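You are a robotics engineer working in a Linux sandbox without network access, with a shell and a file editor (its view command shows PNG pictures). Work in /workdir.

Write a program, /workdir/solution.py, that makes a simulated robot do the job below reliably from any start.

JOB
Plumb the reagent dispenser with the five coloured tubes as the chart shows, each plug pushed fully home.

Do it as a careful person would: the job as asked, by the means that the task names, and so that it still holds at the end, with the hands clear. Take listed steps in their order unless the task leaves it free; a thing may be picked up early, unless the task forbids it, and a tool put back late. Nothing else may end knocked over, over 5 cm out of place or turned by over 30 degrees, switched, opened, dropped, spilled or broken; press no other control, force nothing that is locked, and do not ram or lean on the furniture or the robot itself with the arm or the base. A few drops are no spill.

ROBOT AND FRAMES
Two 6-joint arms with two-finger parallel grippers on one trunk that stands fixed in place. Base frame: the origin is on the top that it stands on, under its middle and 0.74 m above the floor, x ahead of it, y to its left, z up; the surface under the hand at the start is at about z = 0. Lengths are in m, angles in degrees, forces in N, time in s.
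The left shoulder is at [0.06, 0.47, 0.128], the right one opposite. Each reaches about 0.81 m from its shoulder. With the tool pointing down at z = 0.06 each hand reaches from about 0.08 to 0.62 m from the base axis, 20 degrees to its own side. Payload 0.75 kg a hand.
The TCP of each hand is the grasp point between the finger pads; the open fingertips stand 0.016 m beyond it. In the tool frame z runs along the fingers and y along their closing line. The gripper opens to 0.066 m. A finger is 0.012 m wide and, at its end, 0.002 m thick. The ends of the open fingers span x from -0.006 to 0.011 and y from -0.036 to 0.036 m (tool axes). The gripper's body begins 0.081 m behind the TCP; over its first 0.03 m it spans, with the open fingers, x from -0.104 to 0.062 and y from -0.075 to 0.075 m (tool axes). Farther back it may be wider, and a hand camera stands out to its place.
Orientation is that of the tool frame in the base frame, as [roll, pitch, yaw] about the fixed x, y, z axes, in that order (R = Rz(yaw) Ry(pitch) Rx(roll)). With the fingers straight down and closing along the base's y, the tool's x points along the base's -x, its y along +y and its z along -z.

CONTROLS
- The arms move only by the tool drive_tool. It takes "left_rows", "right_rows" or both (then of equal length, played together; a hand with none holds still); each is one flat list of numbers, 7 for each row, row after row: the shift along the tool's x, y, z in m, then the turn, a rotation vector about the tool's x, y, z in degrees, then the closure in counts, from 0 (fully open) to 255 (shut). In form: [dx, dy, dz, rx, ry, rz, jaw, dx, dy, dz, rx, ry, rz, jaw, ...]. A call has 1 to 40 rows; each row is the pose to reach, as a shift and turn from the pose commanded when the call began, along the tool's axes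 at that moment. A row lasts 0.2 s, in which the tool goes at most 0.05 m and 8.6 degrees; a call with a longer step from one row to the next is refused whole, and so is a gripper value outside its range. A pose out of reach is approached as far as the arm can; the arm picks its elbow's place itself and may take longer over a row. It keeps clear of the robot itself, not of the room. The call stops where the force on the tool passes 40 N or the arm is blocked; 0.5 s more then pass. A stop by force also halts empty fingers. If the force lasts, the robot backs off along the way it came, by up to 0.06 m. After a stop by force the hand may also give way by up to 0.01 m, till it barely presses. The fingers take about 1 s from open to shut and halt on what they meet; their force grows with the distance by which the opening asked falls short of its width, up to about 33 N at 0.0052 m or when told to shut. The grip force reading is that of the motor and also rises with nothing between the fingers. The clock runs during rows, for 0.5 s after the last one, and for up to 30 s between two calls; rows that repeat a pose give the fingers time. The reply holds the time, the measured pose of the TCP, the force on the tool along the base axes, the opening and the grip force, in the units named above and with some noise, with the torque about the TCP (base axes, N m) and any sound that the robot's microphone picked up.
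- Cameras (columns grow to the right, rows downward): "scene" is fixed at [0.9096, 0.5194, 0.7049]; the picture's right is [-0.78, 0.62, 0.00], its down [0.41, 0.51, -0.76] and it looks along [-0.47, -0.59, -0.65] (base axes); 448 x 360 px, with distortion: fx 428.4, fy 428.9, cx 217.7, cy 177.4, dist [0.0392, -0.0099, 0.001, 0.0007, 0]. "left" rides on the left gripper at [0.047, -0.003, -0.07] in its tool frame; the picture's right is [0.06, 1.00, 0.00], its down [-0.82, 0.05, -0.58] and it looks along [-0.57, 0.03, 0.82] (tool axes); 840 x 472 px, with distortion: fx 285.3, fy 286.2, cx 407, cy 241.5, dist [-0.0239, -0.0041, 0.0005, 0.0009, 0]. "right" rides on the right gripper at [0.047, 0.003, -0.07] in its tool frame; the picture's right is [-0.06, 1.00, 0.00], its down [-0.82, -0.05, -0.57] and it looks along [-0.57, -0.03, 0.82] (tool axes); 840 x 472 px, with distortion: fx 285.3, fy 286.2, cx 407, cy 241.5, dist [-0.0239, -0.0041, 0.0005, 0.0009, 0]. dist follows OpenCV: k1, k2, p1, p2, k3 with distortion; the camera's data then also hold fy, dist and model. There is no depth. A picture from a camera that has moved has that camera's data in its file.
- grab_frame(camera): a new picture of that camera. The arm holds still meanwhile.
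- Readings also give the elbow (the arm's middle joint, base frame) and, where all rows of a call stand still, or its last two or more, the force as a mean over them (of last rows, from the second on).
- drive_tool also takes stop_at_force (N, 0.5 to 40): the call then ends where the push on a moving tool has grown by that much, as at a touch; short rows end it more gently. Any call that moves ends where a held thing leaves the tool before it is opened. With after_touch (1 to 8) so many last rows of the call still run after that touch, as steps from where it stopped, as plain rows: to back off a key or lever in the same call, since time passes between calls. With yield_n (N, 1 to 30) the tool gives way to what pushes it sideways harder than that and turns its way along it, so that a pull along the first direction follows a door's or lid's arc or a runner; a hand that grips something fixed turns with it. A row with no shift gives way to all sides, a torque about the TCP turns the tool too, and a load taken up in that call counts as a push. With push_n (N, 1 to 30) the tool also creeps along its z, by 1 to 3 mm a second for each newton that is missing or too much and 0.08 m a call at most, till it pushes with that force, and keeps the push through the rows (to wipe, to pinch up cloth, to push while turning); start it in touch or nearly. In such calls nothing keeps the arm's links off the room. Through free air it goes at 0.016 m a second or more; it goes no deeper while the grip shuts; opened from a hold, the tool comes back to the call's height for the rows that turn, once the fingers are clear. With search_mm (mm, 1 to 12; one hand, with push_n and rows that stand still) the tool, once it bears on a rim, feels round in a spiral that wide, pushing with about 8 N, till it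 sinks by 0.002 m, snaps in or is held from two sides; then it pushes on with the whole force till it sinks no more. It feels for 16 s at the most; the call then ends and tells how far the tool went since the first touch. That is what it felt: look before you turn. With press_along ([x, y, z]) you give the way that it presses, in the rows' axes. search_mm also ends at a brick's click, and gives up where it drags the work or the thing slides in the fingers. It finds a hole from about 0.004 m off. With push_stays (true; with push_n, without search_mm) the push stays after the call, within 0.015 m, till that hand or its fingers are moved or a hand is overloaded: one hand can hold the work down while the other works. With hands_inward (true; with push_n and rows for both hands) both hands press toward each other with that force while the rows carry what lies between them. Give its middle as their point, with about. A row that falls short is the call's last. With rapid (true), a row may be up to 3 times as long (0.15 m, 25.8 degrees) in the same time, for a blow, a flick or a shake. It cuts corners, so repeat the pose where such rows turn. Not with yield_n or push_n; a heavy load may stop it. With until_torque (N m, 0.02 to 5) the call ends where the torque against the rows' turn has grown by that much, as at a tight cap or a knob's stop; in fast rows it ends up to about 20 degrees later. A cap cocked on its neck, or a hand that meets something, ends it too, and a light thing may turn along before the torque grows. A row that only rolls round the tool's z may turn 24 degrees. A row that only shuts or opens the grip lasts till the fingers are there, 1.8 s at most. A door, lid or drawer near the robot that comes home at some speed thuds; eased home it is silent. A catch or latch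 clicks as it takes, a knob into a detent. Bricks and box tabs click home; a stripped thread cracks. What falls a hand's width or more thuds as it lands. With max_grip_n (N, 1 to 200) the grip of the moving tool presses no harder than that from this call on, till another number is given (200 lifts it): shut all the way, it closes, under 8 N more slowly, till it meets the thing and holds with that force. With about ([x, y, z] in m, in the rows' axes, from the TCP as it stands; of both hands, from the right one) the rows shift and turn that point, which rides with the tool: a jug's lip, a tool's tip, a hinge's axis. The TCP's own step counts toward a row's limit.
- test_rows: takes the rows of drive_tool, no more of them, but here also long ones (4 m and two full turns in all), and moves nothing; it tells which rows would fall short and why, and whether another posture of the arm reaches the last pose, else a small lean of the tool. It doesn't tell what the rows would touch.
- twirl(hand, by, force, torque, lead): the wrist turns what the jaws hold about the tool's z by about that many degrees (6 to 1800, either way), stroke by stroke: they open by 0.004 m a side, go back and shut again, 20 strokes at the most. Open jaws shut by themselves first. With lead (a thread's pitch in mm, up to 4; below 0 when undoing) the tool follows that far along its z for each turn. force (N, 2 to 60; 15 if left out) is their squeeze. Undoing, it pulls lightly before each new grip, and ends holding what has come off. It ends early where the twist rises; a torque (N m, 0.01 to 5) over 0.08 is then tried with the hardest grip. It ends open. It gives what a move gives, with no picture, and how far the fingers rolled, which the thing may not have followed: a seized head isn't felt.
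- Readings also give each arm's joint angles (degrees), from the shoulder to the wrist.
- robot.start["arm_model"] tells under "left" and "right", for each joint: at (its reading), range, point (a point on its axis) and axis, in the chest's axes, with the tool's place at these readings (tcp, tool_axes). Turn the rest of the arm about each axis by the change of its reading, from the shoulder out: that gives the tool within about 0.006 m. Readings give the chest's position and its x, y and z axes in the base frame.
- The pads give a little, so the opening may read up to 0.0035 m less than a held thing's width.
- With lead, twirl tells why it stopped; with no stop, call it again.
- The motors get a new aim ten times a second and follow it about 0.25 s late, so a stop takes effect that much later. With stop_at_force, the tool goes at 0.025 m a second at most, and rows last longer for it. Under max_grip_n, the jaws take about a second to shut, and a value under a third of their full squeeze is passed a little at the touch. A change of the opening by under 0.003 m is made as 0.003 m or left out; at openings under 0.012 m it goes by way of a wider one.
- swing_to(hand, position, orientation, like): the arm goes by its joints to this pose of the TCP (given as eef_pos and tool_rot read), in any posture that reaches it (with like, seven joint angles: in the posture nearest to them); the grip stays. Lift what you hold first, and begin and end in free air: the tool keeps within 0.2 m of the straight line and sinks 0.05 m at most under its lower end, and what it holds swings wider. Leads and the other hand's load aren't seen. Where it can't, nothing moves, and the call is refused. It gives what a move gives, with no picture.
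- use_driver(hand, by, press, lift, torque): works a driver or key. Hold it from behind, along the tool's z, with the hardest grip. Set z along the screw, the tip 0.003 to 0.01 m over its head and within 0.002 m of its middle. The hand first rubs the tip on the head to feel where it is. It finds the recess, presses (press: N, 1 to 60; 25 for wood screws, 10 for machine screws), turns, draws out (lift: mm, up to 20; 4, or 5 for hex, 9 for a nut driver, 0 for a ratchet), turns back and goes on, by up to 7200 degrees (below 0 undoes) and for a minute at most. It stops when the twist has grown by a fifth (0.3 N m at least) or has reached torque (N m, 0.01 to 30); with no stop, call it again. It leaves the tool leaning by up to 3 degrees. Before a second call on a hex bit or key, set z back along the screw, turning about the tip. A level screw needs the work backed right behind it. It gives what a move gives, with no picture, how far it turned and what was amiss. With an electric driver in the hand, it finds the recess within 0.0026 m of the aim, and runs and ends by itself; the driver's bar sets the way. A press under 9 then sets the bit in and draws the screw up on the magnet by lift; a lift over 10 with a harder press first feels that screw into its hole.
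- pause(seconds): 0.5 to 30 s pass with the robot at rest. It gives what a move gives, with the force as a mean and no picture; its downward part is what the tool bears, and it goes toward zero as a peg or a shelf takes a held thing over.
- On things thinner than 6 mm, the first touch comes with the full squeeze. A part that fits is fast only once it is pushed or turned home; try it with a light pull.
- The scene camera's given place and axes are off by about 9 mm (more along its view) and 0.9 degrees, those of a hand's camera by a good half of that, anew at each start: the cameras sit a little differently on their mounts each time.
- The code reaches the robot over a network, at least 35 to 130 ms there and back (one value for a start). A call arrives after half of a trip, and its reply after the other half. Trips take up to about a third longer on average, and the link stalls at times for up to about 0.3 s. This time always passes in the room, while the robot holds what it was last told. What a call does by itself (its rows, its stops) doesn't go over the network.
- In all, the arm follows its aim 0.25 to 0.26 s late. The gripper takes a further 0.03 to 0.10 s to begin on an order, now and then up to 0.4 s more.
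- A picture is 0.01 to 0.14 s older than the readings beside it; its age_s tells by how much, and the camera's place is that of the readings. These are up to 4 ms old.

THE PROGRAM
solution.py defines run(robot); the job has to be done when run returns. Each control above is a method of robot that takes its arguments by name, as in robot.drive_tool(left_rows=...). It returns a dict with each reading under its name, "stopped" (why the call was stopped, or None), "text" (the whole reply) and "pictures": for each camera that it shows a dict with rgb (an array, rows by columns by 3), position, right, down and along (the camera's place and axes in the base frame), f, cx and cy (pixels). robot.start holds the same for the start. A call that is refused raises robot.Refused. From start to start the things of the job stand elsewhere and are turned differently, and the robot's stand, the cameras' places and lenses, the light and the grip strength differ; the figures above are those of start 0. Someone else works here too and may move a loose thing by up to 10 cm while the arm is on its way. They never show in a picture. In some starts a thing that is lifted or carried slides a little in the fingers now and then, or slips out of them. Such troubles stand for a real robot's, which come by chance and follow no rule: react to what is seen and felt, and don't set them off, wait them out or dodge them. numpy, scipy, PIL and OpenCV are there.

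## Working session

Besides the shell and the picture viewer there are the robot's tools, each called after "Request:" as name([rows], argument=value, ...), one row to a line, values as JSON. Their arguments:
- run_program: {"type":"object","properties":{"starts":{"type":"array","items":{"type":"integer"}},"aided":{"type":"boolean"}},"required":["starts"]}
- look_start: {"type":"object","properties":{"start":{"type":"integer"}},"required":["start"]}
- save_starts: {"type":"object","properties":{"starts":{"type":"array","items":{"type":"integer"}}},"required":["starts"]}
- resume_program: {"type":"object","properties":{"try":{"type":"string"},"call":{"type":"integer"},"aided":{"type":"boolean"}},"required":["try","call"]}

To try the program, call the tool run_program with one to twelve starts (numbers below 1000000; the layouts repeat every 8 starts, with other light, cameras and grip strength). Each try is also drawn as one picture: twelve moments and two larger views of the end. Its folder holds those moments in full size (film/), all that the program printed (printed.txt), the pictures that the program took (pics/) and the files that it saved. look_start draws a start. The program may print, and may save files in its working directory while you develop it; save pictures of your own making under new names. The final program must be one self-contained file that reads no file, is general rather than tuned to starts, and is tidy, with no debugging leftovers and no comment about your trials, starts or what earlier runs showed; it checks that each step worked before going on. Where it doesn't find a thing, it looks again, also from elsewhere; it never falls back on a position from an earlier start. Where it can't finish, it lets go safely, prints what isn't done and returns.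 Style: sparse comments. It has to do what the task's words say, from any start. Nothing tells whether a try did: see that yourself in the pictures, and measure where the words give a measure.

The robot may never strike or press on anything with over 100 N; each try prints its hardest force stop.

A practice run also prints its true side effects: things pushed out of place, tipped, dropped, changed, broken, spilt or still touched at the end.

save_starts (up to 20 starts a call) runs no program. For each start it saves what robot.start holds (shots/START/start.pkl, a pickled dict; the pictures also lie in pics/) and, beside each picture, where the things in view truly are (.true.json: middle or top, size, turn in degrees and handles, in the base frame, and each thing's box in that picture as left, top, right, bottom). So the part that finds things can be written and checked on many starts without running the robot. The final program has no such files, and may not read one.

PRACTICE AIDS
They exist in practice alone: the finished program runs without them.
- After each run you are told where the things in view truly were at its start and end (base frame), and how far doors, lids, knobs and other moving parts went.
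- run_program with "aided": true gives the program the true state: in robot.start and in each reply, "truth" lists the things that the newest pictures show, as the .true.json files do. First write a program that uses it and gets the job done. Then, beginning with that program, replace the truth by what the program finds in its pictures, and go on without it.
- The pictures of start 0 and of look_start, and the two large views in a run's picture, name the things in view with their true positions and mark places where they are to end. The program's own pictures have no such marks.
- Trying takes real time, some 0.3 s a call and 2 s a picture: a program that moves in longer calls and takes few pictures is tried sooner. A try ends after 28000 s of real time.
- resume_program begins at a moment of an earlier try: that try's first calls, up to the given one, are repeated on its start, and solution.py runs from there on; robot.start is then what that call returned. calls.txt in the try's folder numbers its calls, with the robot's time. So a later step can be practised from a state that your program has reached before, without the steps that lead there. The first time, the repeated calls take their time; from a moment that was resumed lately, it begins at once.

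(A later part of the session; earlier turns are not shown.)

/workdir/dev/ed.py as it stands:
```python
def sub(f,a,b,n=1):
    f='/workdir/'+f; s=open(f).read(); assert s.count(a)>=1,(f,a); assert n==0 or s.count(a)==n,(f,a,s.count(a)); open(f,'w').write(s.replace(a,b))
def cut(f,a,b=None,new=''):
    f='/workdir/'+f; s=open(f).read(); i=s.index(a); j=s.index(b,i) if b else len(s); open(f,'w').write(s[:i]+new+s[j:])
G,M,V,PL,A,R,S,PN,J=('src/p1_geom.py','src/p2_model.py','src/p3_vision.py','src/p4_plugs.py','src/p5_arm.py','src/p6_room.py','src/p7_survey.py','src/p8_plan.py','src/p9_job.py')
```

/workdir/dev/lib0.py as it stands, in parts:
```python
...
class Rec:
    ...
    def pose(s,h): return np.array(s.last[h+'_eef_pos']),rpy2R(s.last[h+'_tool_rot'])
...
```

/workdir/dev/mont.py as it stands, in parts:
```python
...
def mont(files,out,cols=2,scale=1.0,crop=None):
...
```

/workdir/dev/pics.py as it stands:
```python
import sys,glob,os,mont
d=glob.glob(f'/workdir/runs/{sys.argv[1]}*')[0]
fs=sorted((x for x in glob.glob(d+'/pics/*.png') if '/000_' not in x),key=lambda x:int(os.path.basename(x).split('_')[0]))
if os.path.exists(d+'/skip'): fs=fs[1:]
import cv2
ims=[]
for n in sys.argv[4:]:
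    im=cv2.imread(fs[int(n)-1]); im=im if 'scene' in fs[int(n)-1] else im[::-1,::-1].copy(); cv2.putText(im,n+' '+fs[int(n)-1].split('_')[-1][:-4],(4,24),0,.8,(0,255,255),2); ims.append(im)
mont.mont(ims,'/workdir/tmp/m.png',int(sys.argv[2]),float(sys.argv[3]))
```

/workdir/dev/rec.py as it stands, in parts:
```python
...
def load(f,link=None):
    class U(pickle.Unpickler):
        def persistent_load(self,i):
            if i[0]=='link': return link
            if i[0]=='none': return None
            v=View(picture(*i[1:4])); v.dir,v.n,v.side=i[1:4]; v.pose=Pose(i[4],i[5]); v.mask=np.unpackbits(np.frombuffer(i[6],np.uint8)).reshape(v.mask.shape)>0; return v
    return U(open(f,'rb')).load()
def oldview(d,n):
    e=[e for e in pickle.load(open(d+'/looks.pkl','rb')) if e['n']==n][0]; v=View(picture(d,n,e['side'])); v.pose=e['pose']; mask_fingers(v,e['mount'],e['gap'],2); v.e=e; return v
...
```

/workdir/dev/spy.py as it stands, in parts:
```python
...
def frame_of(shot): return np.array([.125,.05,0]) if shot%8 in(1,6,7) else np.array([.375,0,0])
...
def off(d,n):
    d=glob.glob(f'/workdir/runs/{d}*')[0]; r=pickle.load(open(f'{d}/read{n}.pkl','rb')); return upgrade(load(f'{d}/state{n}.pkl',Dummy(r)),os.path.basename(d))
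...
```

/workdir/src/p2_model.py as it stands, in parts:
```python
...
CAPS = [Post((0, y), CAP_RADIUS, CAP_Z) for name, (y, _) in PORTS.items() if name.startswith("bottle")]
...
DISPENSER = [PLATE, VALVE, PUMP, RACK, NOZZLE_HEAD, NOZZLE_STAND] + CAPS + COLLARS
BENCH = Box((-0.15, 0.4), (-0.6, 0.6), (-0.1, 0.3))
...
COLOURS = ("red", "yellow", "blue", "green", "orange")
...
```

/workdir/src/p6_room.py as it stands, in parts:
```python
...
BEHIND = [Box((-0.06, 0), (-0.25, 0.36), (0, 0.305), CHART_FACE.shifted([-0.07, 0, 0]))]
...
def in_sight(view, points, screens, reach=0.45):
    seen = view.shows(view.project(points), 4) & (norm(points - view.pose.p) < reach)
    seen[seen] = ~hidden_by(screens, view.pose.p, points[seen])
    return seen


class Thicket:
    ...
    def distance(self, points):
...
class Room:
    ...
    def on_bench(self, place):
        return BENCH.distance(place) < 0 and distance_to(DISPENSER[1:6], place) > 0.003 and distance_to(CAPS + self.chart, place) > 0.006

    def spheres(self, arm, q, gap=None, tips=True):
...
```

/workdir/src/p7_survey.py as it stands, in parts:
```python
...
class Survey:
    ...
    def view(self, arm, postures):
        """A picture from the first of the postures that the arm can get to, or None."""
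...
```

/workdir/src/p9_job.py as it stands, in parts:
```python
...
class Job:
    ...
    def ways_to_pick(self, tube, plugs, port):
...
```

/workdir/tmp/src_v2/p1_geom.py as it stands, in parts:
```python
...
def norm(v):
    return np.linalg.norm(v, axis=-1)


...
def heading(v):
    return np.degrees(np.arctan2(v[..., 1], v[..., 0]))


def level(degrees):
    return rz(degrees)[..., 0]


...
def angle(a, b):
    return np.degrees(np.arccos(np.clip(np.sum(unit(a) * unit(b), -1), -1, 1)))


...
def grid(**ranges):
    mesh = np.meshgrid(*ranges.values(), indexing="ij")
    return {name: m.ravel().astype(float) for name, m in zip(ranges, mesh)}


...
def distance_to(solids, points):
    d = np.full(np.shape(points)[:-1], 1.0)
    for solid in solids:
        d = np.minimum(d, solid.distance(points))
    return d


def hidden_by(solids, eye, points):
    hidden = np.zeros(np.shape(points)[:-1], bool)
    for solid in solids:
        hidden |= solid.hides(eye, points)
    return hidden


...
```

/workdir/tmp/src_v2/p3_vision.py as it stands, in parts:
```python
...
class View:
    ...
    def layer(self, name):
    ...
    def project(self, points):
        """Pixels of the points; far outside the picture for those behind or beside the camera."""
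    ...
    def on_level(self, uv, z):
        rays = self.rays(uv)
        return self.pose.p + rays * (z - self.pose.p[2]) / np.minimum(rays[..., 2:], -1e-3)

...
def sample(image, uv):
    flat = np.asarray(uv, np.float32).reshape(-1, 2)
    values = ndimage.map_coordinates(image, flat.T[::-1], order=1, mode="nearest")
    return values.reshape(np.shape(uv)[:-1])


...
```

```bash
cd /workdir; cat runs/030_start3/log.txt; cd dev; python tl.py 030
```

```text
 traced [1, 2, 3, 4, 5, 6, 7] {'blue': 669, 'red': 1052, 'yellow': 985, 'orange': 597} cpu 5

## call 292 t=454 cpu=6 green seated [] held [] unsure [] 
 follow 8 [ 14.4  -0.7   0.5  -1.1  -2.5 -24.4] tilt 90
 follow 9 [ 4.7 -1.8  0.2  0.7  3.7 36.6] tilt 90

 TROUBLE 299 a pose is out of reach [([0.21, -0.072, 0.007], -103.0, 90), ([0.189, -0.07, 0.007], -52.0, 90)] ['advance', 'pick', 'close_in', 'settle', 'slide', 'straight']

## call 299 t=474 cpu=7 green seated [] held [] unsure [] 
 follow 12 [-0.   0.2  0.4  0.3 -2.5  3.1] tilt 90
 follow 13 [-0.2  0.5  0.1  0.1 -0.5 -1.1] tilt 90
 <drag r c310 597 deepest 18> <drag r c311 467 deepest 18>
 TROUBLE 313 the fingers did not close on the plug [([0.219, -0.068, 0.007], -3.0, 90), ([0.195, -0.068, 0.007], 7.0, 90)] ['advance', 'pick', 'close_in', 'grab']

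## call 314 t=498 cpu=10 green seated [] held [] unsure [] STUCK
 <drag r c314 429 deepest 19> follow 16 [-0.9  1.2  0.2  1.  -0.3 -0.2] tilt 90
 <drag r c323 147 deepest 10> follow 17 [ 0.5 -0.3  0.2  0.1 -0.5 -0.6] tilt 90
 <drag r c325 1444 deepest 26> <drag r c326 106 deepest 26> <drag r c328 1477 deepest 27> held r 18 gap 0.0148 pad [-0.8 -0.  -3.8] lean 124.8 chg [ 2.   0.1 -2.  -1.5  4.5  2.2]

## call 330 t=521 cpu=12 green seated [] held ['r'] unsure [] 
 hanging want [0.11 0.06 0.13] at [0.102 0.058 0.166] held r [0.046 0.016 0.369] [-0.82 -0.57  0.02] tilt 18 cost 1.0
 follow 21 [-3.  -0.6  2.1 -0.1 -2.3 -0.8] tilt 15
 follow 22 [-0.9  0.4  1.2 -0.2 -2.2  0.3] tilt 13
 held l 23 gap 0.0146 pad [-1.6  0.   0.1] lean 52.4 chg [ 0.6 -0.  -1.5 -0.2 -0.5  0. ]
 held r 24 gap 0.0146 pad [-1.3 -0.2 -4.7] lean 127.3 chg [ 0.3  0.1 -1.  -0.7  2.5 -0.2]

## call 347 t=545 cpu=15 green seated [] held ['l', 'r'] unsure [] 
 <drag r c347 947 deepest 11> <drag r c349 480 deepest 11>
## call 350 t=555 cpu=17 green seated [] held ['l'] unsure [] 
 hanging want [0.11 0.06 0.13] at [0.131 0.096 0.14 ] held l [0.158 0.122 0.365] [ 0.61  0.79 -0.  ] tilt 27 cost 0.8
 follow 27 [-5.1 -1.3  3.3  3.4 -3.2  7. ] tilt 27
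 follow 28 [-0.9 -0.9  0.8  0.6 -1.2 -0.6] tilt 27
 held l 29 gap 0.0146 pad [-1.4 -0.1 -0.1] lean 53.7 chg [-0.1  0.1  0.3 46.3  1.3 34.8]
 held r 30 gap 0.0139 pad [ 2.1 -0.1 -1.5] lean 55.1 chg [-1.3  0.1  2.4 -9.6  2.  -6.6]

## call 369 t=595 cpu=22 green seated [] held ['l', 'r'] unsure [] 
 held l 31 gap 0.0146 pad [-1.9 -0.  -0. ] lean 53.9 chg [ 0.3 -0.1 -0.5  0.3  0.1  0.3]
 port valve OUT hd 40 fix [-1.1  0.3 -0.3  0.1 -0.3 -0.2] 41 0.82 tip [-1.3 -1.7  1.4] tilt 0.8
 held l 32 gap 0.0146 pad [-1.9  0.1  0. ] lean 53.8 chg [-0.  -0.1  0.   0.5 -0.  -0.2]
 port valve OUT hd 41 fix [-0.6  0.7 -1.1 -0.1  0.2 -0.3] 33 0.59 tip [-0.8  0.7  3.3] tilt 0.7
 [1N 10.6 ] [4N 9.1 ] [7N 7.0 ] [8N 2.1 snap] [0N 2.1 ] home valve OUT 33 1.3 true [-0.6] d12 e18

## call 388 t=639 cpu=39 green seated ['valve OUT'] held ['r'] unsure [] 
 held r 34 gap 0.0138 pad [ 1.9 -0.2 -1.4] lean 55.5 chg [ 0.   0.2 -0.2  0.9  0.4  1.3]
 port pump IN hd -141 fix [-0.  -0.7 -0.3  0.1  0.2  0.1] 32 0.63 tip [-1.4  2.3  3.8] tilt 1.0
 [1N 11.4 ] [4N 7.7 ] [8N 5.6 ] [11N 1.5 snap] [0N 1.4 ] home pump IN 35 0.8 true [-0.6] d13 e15
 <drag r c404 199 deepest 7>
 traced [36, 37, 38, 39, 40, 41, 42, 43] {'blue': 537, 'red': 743, 'yellow': 783, 'orange': 588, 'green': 522} cpu 6
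 home valve 1 44 1.0 true [-0.6] d17 e17
 home valve 2 44 0.8 true [-0.6] d18 e16
 home bottle B 44 0.6 true [-0.6] d19 e-3
 home bottle C 45 0.8 true [-0.6] d14 e26
 home bottle A 45 1.4 true [-0.6] d18 e20
 home valve 3 46 0.3 true [-0.6] d19 e28
 home nozzle 47 0.3 true [-0.6] d13 e26
 home pump OUT 48 0.6 true [-0.6] d14 e23
 home pump IN 48 1.1 true [-0.6] d16 e19
 home valve OUT 49 1.2 true [-0.6] d18 e19

 gauged 6 {'valve 1': np.float64(1.0), 'bottle C': np.float64(0.8), 'valve 2': np.float64(0.8), 'bottle A': np.float64(1.4), 'valve 3': np.float64(0.3), 'bottle B': np.float64(0.6), 'nozzle': np.float64(0.3), 'pump OUT': np.float64(0.6), 'valve OUT': np.float64(1.2), 'pump IN': np.float64(1.1)}
030_start3 []
```

View /workdir/runs/030_start3/o.png

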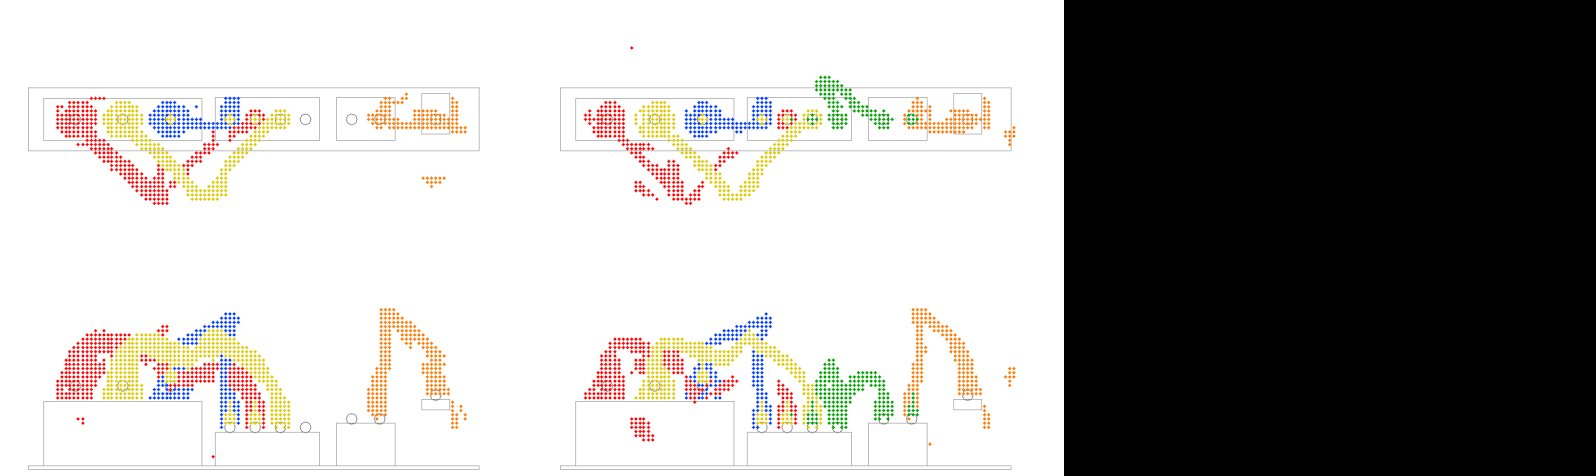

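```bash
cd /workdir/dev; python pics.py 030 2 .9 8 9 12 13 16 17; python - <<'EOF'
from spy import *
j=off('030_start3',292); t=j.tubes[-1]
for p in t.plugs: print(p.frame.p,heading(p.axis),p.clutter)
L=pickle.load(open('/workdir/runs/030_start3/looks.pkl','rb'))
for e in L[:17]: print(e['n'],e['call'],e['side'],[((np.array(t['centre'])-frame_of(3)).round(3).tolist(),t['yaw']) for t in e['truth'] if t['name']=='green plug'])
for w in j.ways_to_pick(t,t.plugs,None)[::3]: print(round(w[0],1),w[1].side,w[2].frame.p,angle(w[4].R[:,2],UP).round(),w[4].R[1,1].round(2))
EOF
```

```text
[ 0.1706 -0.0696  0.0066] -91.32385434762027 0.0
[ 0.2063 -0.0712  0.0069] -91.94006803883114 0.0
1 277 left [([0.21, -0.072, 0.007], -103.0), ([0.189, -0.07, 0.007], -52.0)]
2 281 right [([0.21, -0.072, 0.007], -103.0), ([0.189, -0.07, 0.007], -52.0)]
3 283 right [([0.21, -0.072, 0.007], -103.0), ([0.189, -0.07, 0.007], -52.0)]
4 285 right [([0.21, -0.072, 0.007], -103.0), ([0.189, -0.07, 0.007], -52.0)]
5 288 left [([0.21, -0.072, 0.007], -103.0), ([0.189, -0.07, 0.007], -52.0)]
6 290 left [([0.21, -0.072, 0.007], -103.0), ([0.189, -0.07, 0.007], -52.0)]
7 292 left [([0.21, -0.072, 0.007], -103.0), ([0.189, -0.07, 0.007], -52.0)]
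8 297 right [([0.21, -0.072, 0.007], -103.0), ([0.189, -0.07, 0.007], -52.0)]
9 299 right [([0.21, -0.072, 0.007], -103.0), ([0.189, -0.07, 0.007], -52.0)]
10 302 right [([0.21, -0.072, 0.007], -103.0), ([0.189, -0.07, 0.007], -52.0)]
11 304 right [([0.21, -0.072, 0.007], -103.0), ([0.189, -0.07, 0.007], -52.0)]
12 308 right [([0.21, -0.072, 0.007], -103.0), ([0.189, -0.07, 0.007], -52.0)]
13 310 right [([0.21, -0.072, 0.007], -103.0), ([0.189, -0.07, 0.007], -52.0)]
14 317 right [([0.237, -0.061, 0.007], -77.0), ([0.211, -0.064, 0.007], -30.0)]
15 319 right [([0.237, -0.061, 0.007], -77.0), ([0.211, -0.064, 0.007], -30.0)]
16 323 right [([0.237, -0.061, 0.007], -77.0), ([0.211, -0.064, 0.007], -30.0)]
17 325 right [([0.237, -0.061, 0.007], -77.0), ([0.211, -0.064, 0.007], -30.0)]
12.0 right [ 0.1706 -0.0696  0.0066] 105.0 0.98
12.6 right [ 0.2063 -0.0712  0.0069] 119.0 0.98
14.8 right [ 0.1706 -0.0696  0.0066] 119.0 0.98
15.3 right [ 0.1706 -0.0696  0.0066] 120.0 -1.0
```

View /workdir/tmp/m.png

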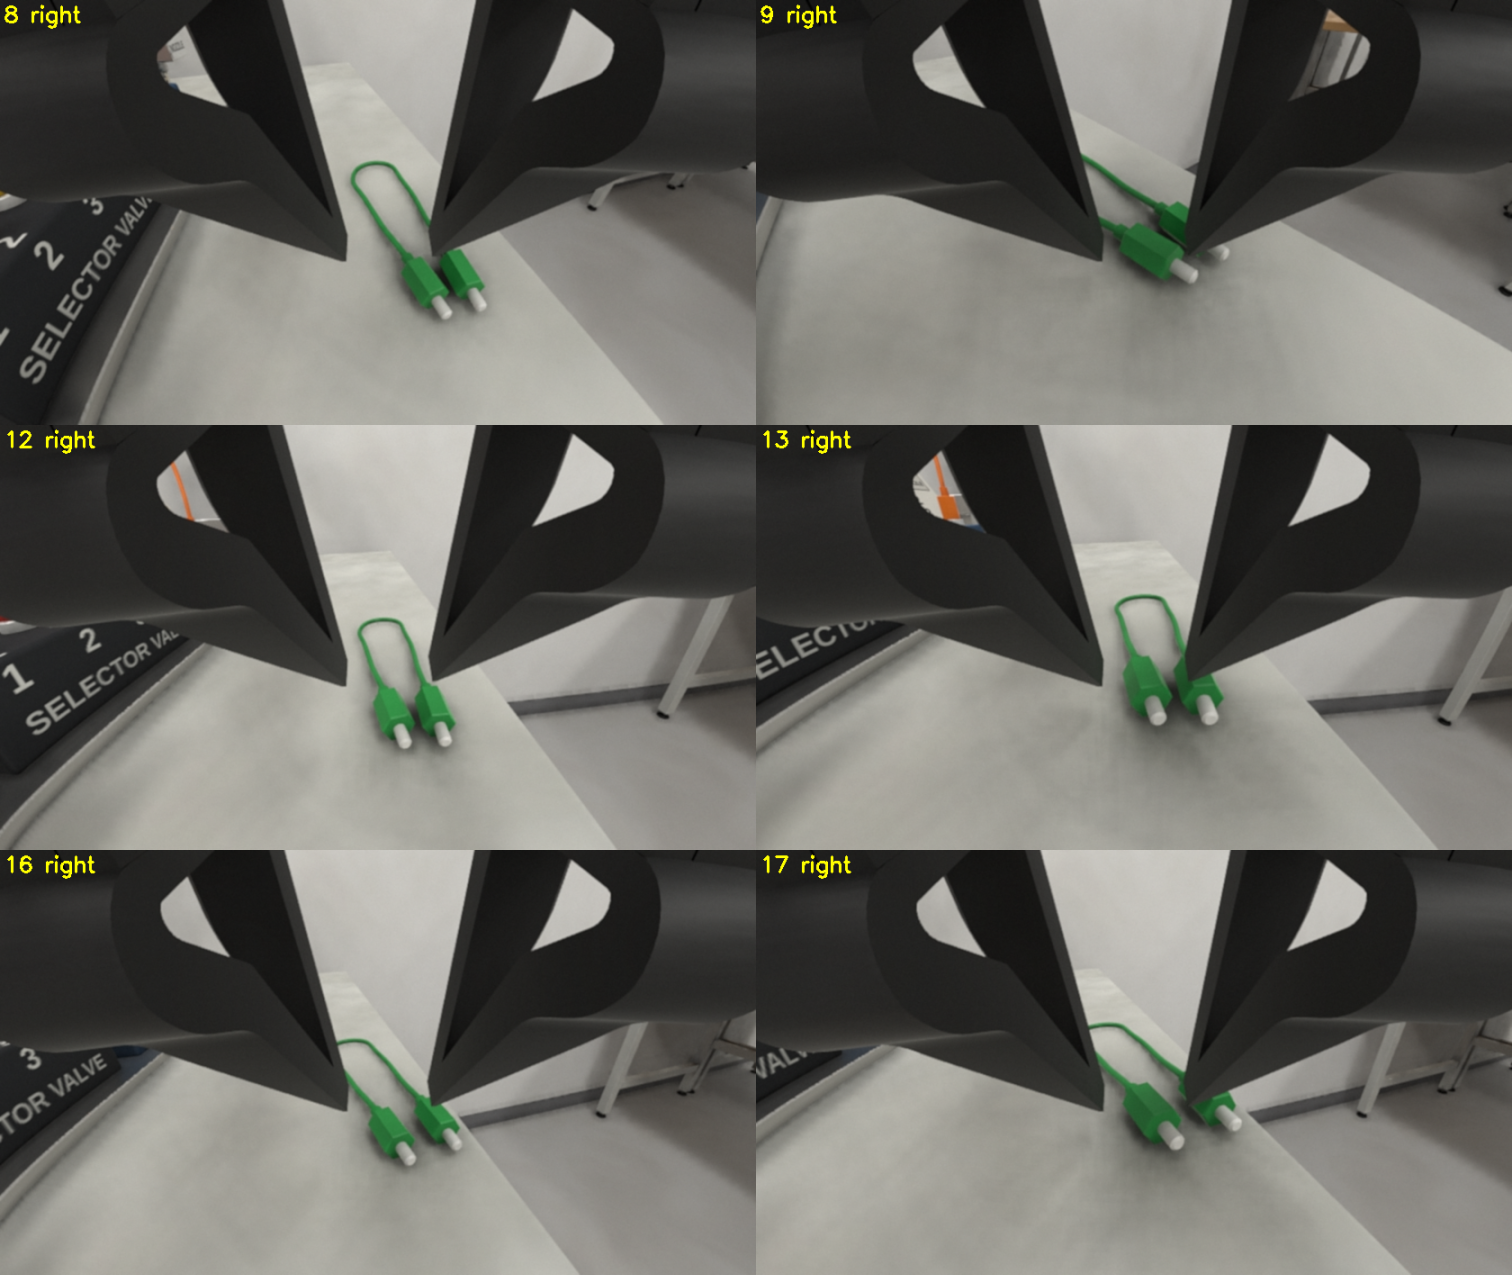

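```bash
cd /workdir/dev; cat > mv.py <<'EOF'
"""when loose plugs of tubes that weren't being worked on moved"""
from spy import *
import sys
def moved(d):
    F=frame_of(int(d.split('start')[1])); last={}; steps=[(int(m[1]),m[2]) for m in re.finditer(r'## call (\d+) \S+ \S+ (\w+)',open(d+'/log.txt').read())]; out=[]
    for e in pickle.load(open(d+'/looks.pkl','rb')):
        for c in COLOURS:
            ps=[np.array(t['centre'])-F for t in e['truth'] or [] if t['name']==c+' plug']
            if len(ps)<2: continue
            if c in last:
                c0,old=last[c]; dd=cdist(ps,old).min(1).max()
                active=[k for i,(n,k) in enumerate(steps) if n<e['call'] and (i+1==len(steps) or steps[i+1][0]>=c0)]
                if dd>.006 and c not in active: out.append(f"{c} {dd*1e3:.0f}mm {c0}-{e['call']} {list(dict.fromkeys(active))}")
            last[c]=(e['call'],ps)
    return out
if __name__=='__main__':
    for a in sys.argv[1:]:
        for d in sorted(glob.glob(f'/workdir/runs/{a}*')): print(os.path.basename(d),moved(d))
EOF
python mv.py 029; grep -A12 "## call 217" ../runs/029_start3/log.txt
```

```text
029_start1 []
029_start3 ["green 18mm 107-112 ['red']", "blue 153mm 366-370 ['green']", "blue 32mm 373-391 ['green']", "blue 207mm 393-403 ['green']", "red 239mm 607-613 ['blue']", "yellow 183mm 607-613 ['blue']", "yellow 10mm 619-621 ['blue']", "red 336mm 621-632 ['blue']", "yellow 285mm 621-632 ['blue']", "yellow 7mm 640-645 ['blue']", "green 6mm 765-774 ['red']"]
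## call 217 t=328 cpu=51 orange seated [] held [] unsure [] 
 follow 58 [-0.1 -0.6 -0.2 -1.7  1.2 -0.9] tilt 90
 follow 59 [-0.  -0.2  0.3  0.  -0.   0.1] tilt 90
 held r 60 gap 0.0146 pad [-0.2 -0.1 -1.1] lean 55.7 chg [ 0.2  0.1  0.  -0.5  2.7  0.3]

## call 227 t=338 cpu=51 orange seated [] held ['r'] unsure [] 
 hanging want [0.11 0.09 0.07] at [0.098 0.075 0.08 ] held r [0.061 0.129 0.336] [-0.72  0.56  0.42] tilt 18 cost 0.8
 follow 63 [-1.5 13.6 10.7 -5.3 -0.3  3.4] tilt 13
 follow 64 [ 0.6  1.4 -3.2 -1.2  0.   5.4] tilt 13
 held l 65 gap 0.0129 pad [-2.4  0.1  3.2] lean 51.1 chg [-2.3 -0.1 -3.6 -0.5 -2.2 -0.5]
 held r 66 gap 0.0146 pad [ 0.  -0.  -1.3] lean 53.4 chg [ 0.1 -0.1  0.3 -0.4 -2.3 -0.3]

## call 245 t=366 cpu=57 orange seated [] held ['l', 'r'] unsure [] 
```

```bash
cd /workdir/dev; grep -n -B4 -A6 "7N 4.7" ../runs/029_start3/log.txt | cut -c1-220; grep -h " held [lr]" ../runs/029*/log.txt ../runs/030*/log.txt | awk '{print}' | sed 's/\[/ /g;s/\]/ /g' | awk '{ if ($7>3 || $7<-3 || $9>3 || $9<-6 || ($11>60&&$11<100) || $11<46) print }'
```

```text
136- held r 96 gap 0.0129 pad [ 3.2  0.2 -1.4] lean 51.4 chg [-1.5 -0.3  3.6 19.3 -1.7 13.3]
137- port pump IN hd -143 fix [-0.4 -0.4 -0.5 -0.1  0.3  0.1] 32 0.62 tip [ 3.7 -0.6  2.8] tilt 1.5
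138- held r 97 gap 0.0129 pad [ 3.7  0.2 -1.6] lean 50.7 chg [-0.2  0.   0.5 -0.7 -0.7 -0.2]
139- port pump IN hd -145 fix [-0.6 -0.6 -0.4 -0.   0.2  0.1] 33 0.66 tip [1.2 0.1 3.3] tilt 0.4
140: [1N 11.0 ] [4N 11.0 ] [1N 10.5 ] [4N 10.2 ] [7N 4.7 ] [8N 4.5 ] [11N 4.0 ] [14N 3.6 ] [17N 3.5 ] [20N 1.8 ] [23N 0.2 ] [26N -0.3 ] [0N -0.5 ] home pump IN 98 None
141-
142- TROUBLE 391 the plug in pump IN is not home [([-0.01, 0.074, 0.084], -34.0, 35), ([0.0, 0.036, 0.073], -26.0, 0)] ['advance', 'insert', 'push_home']
143-
144-## call 391 t=592 cpu=82 green seated ['valve OUT', 'pump IN'] held [] unsure ['pump IN'] 
145- home pump IN 99 None
146-
 held r 23 gap 0.0128 pad   4.4 -0.3  0.3  lean 57.9 chg  -2.9  0.2  3.4 -5.5  4.8 -0.9 
 held r 27 gap 0.0128 pad   5.4 -0.2 -0.7  lean 49.3 chg  -0.4 -0.   0.9 -0.4 -8.6 -2.6 
 held r 28 gap 0.0128 pad   4.4  0.2 -0.3  lean 51.8 chg   0.5 -0.3 -0.8  3.   2.6  2.4 
 held r 56 gap 0.0146 pad  -0.5 -0.1 -1.3  lean 45.5 chg  -0.   0.   0.  -0.6 -1.7 -0.8 
 held l 65 gap 0.0129 pad  -2.4  0.1  3.2  lean 51.1 chg  -2.3 -0.1 -3.6 -0.5 -2.2 -0.5 
 held l 67 gap 0.0129 pad  -3.2 -0.   3.1  lean 54.4 chg   0.4  0.1 -0.6 -1.   3.2 -1.6 
 held r 81 gap 0.0146 pad  4.5 0.1 3.2  lean 118.8 chg  -4.2 -0.1  1.4  5.1 -2.3 -2.2 
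 held r 87 gap 0.0146 pad  4.3 0.1 3.   lean 119.5 chg   0.1 -0.  -0.3 -0.7  0.7  0.1 
 held r 96 gap 0.0129 pad   3.2  0.2 -1.4  lean 51.4 chg  -1.5 -0.3  3.6 19.3 -1.7 13.3 
 held r 97 gap 0.0129 pad   3.7  0.2 -1.6  lean 50.7 chg  -0.2  0.   0.5 -0.7 -0.7 -0.2 
  -8N 30.3 pop  held l 114 gap 0.0145 pad   0.3 -0.  -0.5  lean 53.5 chg  -0.   0.  -0.1 -7.8  1.  -6.4 
  -8N 5.9    -11N 44.9 pop  held l 163 gap 0.0146 pad  -0.5  0.  -0.1  lean 56.3 chg   1.2 -0.   0.7 -5.6  3.5 -4.7 
 held l 191 gap 0.0129 pad  -2.4  0.1 -0.2  lean 44.7 chg   0.9 -0.1 -3.  -0.7 -2.5 -0.9 
 held l 192 gap 0.0129 pad  -3.6  0.   0.5  lean 41.8 chg   0.5  0.  -1.3  1.3 -2.9  0.8 
  -8N 13.2   held r 212 gap 0.0145 pad   1.  -0.  -0.5  lean 53.6 chg  -0.4  0.   1.   9.3  0.9  8.7 
 held l 219 gap 0.0143 pad  -0.9 -0.   3.4  lean 61.5 chg  -4.1 -0.  -3.6  0.4  1.2  1.  
 held l 241 gap 0.0145 pad  -0.3  0.1 -1.9  lean 65.5 chg   1.4 -0.1 -0.8 10.7  5.8  6.  
 held l 246 gap 0.0145 pad  -0.6  0.  -2.   lean 65.3 chg   0.2  0.1 -0.3 -0.5 -0.2 -0.3 
 held r 247 gap 0.0143 pad  -3.1 -0.1  1.2  lean 52.7 chg   1.1  0.1 -1.2 -0.8 -0.1 -0.5 
 held r 256 gap 0.0139 pad  -3.2 -0.2  1.2  lean 52.3 chg   0.2  0.1 -0.4  1.1 -2.1  1.6 
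 <drag r c325 1444 deepest 26> <drag r c326 106 deepest 26> <drag r c328 1477 deepest 27> held r 18 gap 0.0148 pad  -0.8 -0.  -3.8  lean 124.8 chg   2.   0.1 -2.  -1.5  4.5  2.2 
```

```bash
cd /workdir/dev; ls ../shots/0 ../shots/0/pics; python - <<'EOF'
import cv2,mont
ims=[]
for s in range(8):
    im=cv2.imread(f'/workdir/shots/{s+8}/pics/000_scene.png'); im=cv2.resize(im[60:,:],None,fx=1.75,fy=1.75,interpolation=cv2.INTER_CUBIC); cv2.putText(im,str(s),(4,24),0,.8,(0,255,255),2); ims.append(im)
mont.mont([ims[k] for k in (0,4,5,2)],'/workdir/tmp/m.png',2,1)
EOF
```

```text
../shots/0:
pics
start.pkl

../shots/0/pics:
000_left.json
000_left.png
000_left.true.json
000_right.json
000_right.png
000_right.true.json
000_scene.json
000_scene.png
000_scene.true.json
```

View /workdir/tmp/m.png

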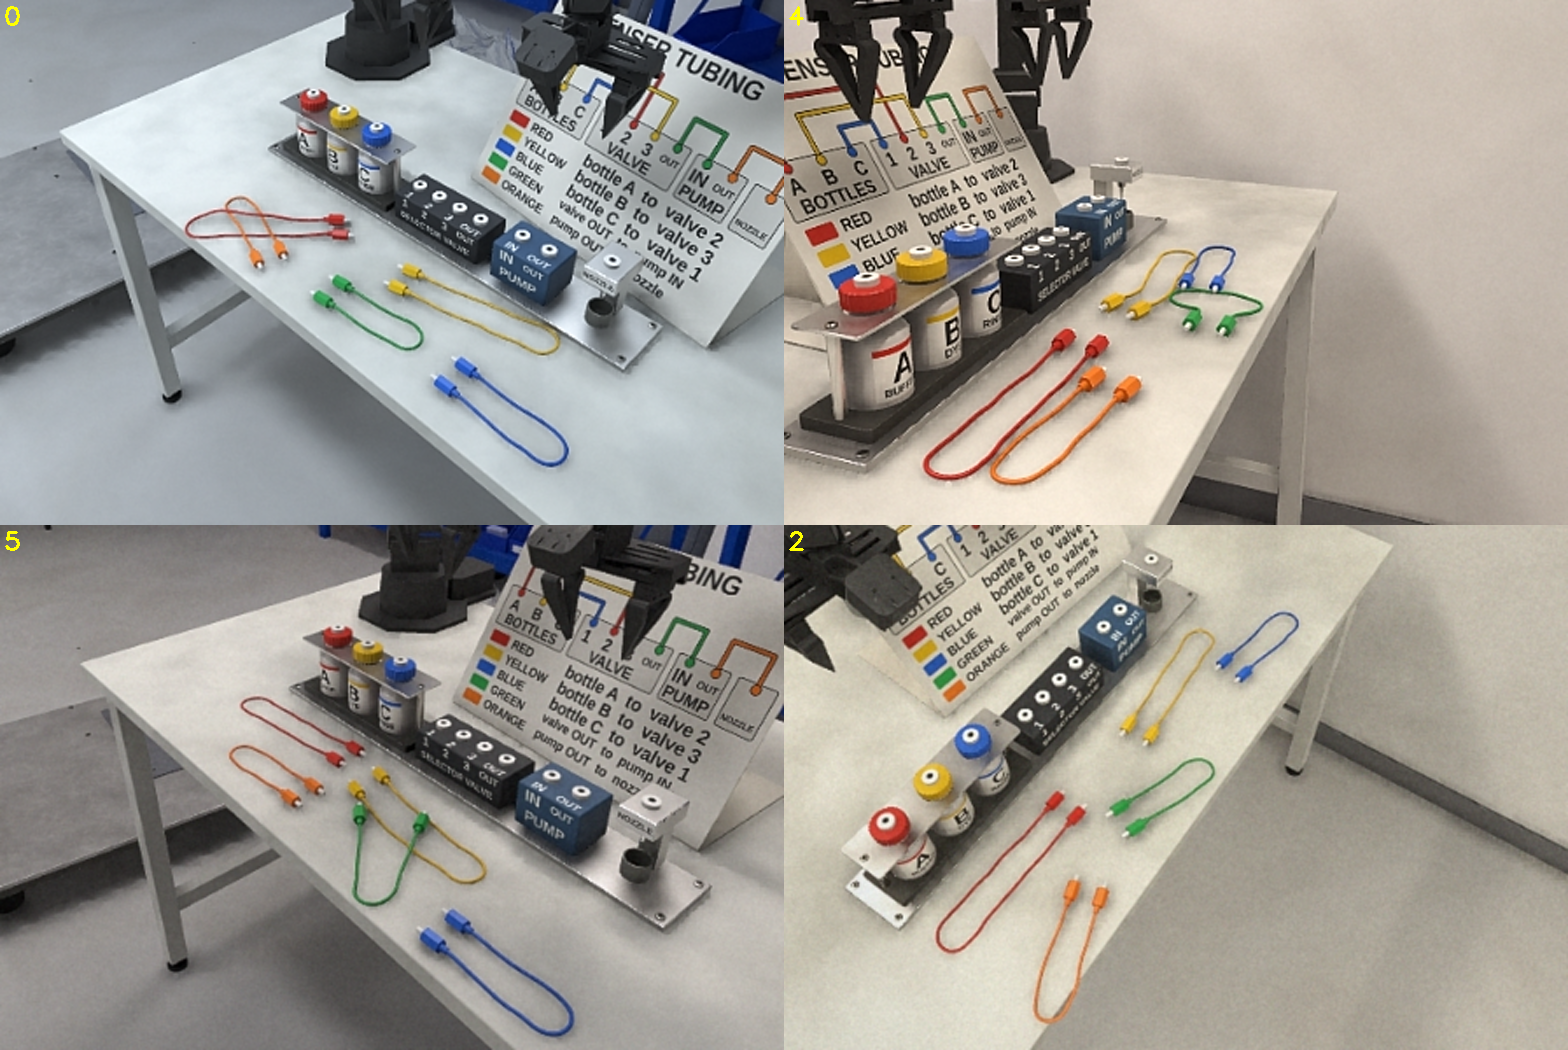

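```bash
cd /workdir/dev; python - <<'EOF'
from ed import *
s=open('/workdir/'+PL).read()+'''

def overlap(view, upper, lower, possible):
    """How many pixels show the upper colour between two stretches of the lower one, at places that pass the test `possible`."""
    uv = np.argwhere((view.layer(upper) > 0.6) & ~view.mask)[:, ::-1].astype(float)
    if not len(uv):
        return 0
    places = view.on_level(uv, 0.006)
    keep = possible(places) & (norm(places - view.pose.p) < 0.45)
    g = grid(heading=np.arange(0, 180, 12), metres=(0.006, 0.009, 0.013))
    steps = level(g["heading"]) * g["metres"][:, None]
    sides = [sample(view.layer(lower), view.project(places[keep, None] + sign * steps)) > 0.6 for sign in (-1, 1)]
    return int(np.any(sides[0] & sides[1], 1).sum())
'''
open('/workdir/'+PL,'w').write(s)
sub(R,'''        return BENCH.distance(place) < 0 and distance_to(DISPENSER[1:6], place) > 0.003 and distance_to(CAPS + self.chart, place) > 0.006
''','''        return (BENCH.distance(place) < 0) & (distance_to(DISPENSER[1:6], place) > 0.003) & (distance_to(CAPS + self.chart, place) > 0.006)
''')
EOF
cat > t29.py <<'EOF'
from spy import *
for d in ('024_start8','029_start3','029_start1'):
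    d='/workdir/runs/'+d; L=pickle.load(open(d+'/looks.pkl','rb'))[:12]; vs=[oldview(d,e['n']) for e in L]
    g=grid(x=np.arange(.06,.27,.03),y=np.arange(-.48,.45,.03)); P=np.c_[g['x'],g['y'],0*g['x']]
    print(sum(in_sight(v,P,DISPENSER).astype(int) for v in vs).reshape(7,-1))
    t=time.time()
    for a,b in itertools.permutations(COLOURS,2):
        n=[overlap(v,a,b,lambda p:(BENCH.distance(p)<0)&~hidden_by(DISPENSER+BEHIND,v.pose.p,p)) for v in vs]
        if any(n): print(a,b,n)
    print(time.time()-t)
EOF
python t29.py
```

```text
Traceback (most recent call last):
  File "/workdir/dev/t29.py", line 3, in <module>
    d='/workdir/runs/'+d; L=pickle.load(open(d+'/looks.pkl','rb'))[:12]; vs=[oldview(d,e['n']) for e in L]
                                        ~~~~^^^^^^^^^^^^^^^^^^^^^
FileNotFoundError: [Errno 2] No such file or directory: '/workdir/runs/024_start8/looks.pkl'
```

```bash
cd /workdir/dev; ls ../runs/02[45]_start8; sed -i 's/024_start8/025_start8/' t29.py; python t29.py
```

```text
../runs/024_start8:
calls.txt
film
film.png
pics
printed.txt
solution.py

../runs/025_start8:
calls.txt
film
film.png
log.pkl
pics
printed.txt
solution.pyTraceback (most recent call last):
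  File "/workdir/dev/t29.py", line 3, in <module>
    d='/workdir/runs/'+d; L=pickle.load(open(d+'/looks.pkl','rb'))[:12]; vs=[oldview(d,e['n']) for e in L]
                                        ~~~~^^^^^^^^^^^^^^^^^^^^^
FileNotFoundError: [Errno 2] No such file or directory: '/workdir/runs/025_start8/looks.pkl'
```

```bash
cd /workdir/dev; sed -i "s/'025_start8',//" t29.py; python t29.py
```

```text
Traceback (most recent call last):
  File "/workdir/dev/t29.py", line 5, in <module>
    print(sum(in_sight(v,P,DISPENSER).astype(int) for v in vs).reshape(7,-1))
          ~~~~~~~~~~~~~~~~~~~~~~~~~~~~~~~~~~~~~~~~~~~~~~~~~~~~~~~~~~~~^^^^^^
ValueError: cannot reshape array of size 248 into shape (7,newaxis)
```

```bash
cd /workdir/dev; sed -i "s/reshape(7,-1)/reshape(8,-1)/" t29.py; python t29.py
```

```text
[[1 2 2 3 3 4 4 4 4 4 4 7 7 8 9 8 8 9 9 9 9 8 6 6 5 4 4 4 2 1 1]
 [1 2 2 2 3 3 4 4 4 4 4 6 6 9 8 8 8 9 9 8 9 7 6 4 4 4 4 3 2 1 1]
 [1 2 2 2 3 4 4 4 4 4 4 4 7 7 8 8 8 9 8 8 9 7 5 3 3 3 2 2 2 2 2]
 [1 1 1 2 2 3 3 3 3 3 3 5 4 7 6 7 8 7 8 8 8 6 5 3 3 3 3 1 1 1 1]
 [1 1 1 2 2 3 3 3 3 3 4 4 4 3 5 6 7 6 7 7 7 6 5 4 2 2 3 1 1 1 1]
 [1 1 1 1 2 2 3 3 3 3 3 4 3 3 4 5 5 6 6 5 5 5 4 4 2 2 2 1 1 1 1]
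 [1 1 1 1 1 2 2 2 3 4 3 3 3 3 4 3 4 3 3 3 4 4 4 2 2 1 1 1 1 1 1]
 [0 1 1 1 1 1 1 2 2 1 1 1 2 2 1 2 3 1 1 2 3 3 3 2 2 2 1 1 1 1 1]]
5.944616794586182
[[0 0 0 0 1 1 2 3 5 5 5 6 7 8 9 8 8 9 9 9 8 6 6 4 3 3 3 2 2 2 2]
 [0 0 0 0 1 1 1 2 4 5 6 6 8 7 8 8 8 9 9 9 8 6 6 3 3 4 3 2 2 2 2]
 [0 0 0 0 1 1 1 1 2 5 5 5 7 6 6 7 8 8 9 8 7 6 6 2 2 2 2 1 2 2 2]
 [0 0 0 0 1 1 1 1 3 4 5 6 6 6 6 6 6 7 8 7 6 5 5 3 2 1 1 0 0 1 1]
 [0 0 0 0 1 1 1 2 2 4 6 5 5 7 6 6 6 6 7 7 6 6 5 4 2 1 1 1 0 0 0]
 [0 0 0 0 0 1 2 2 2 3 5 5 5 7 6 7 6 5 6 6 5 6 5 5 1 1 1 1 0 0 0]
 [0 0 0 0 0 1 2 2 2 3 4 5 6 6 6 7 6 5 5 5 5 5 4 5 2 1 1 1 1 0 0]
 [0 0 0 0 0 0 1 2 2 2 3 4 6 5 4 6 5 5 5 5 4 5 4 3 2 1 1 1 0 0 0]]
4.970052003860474
```

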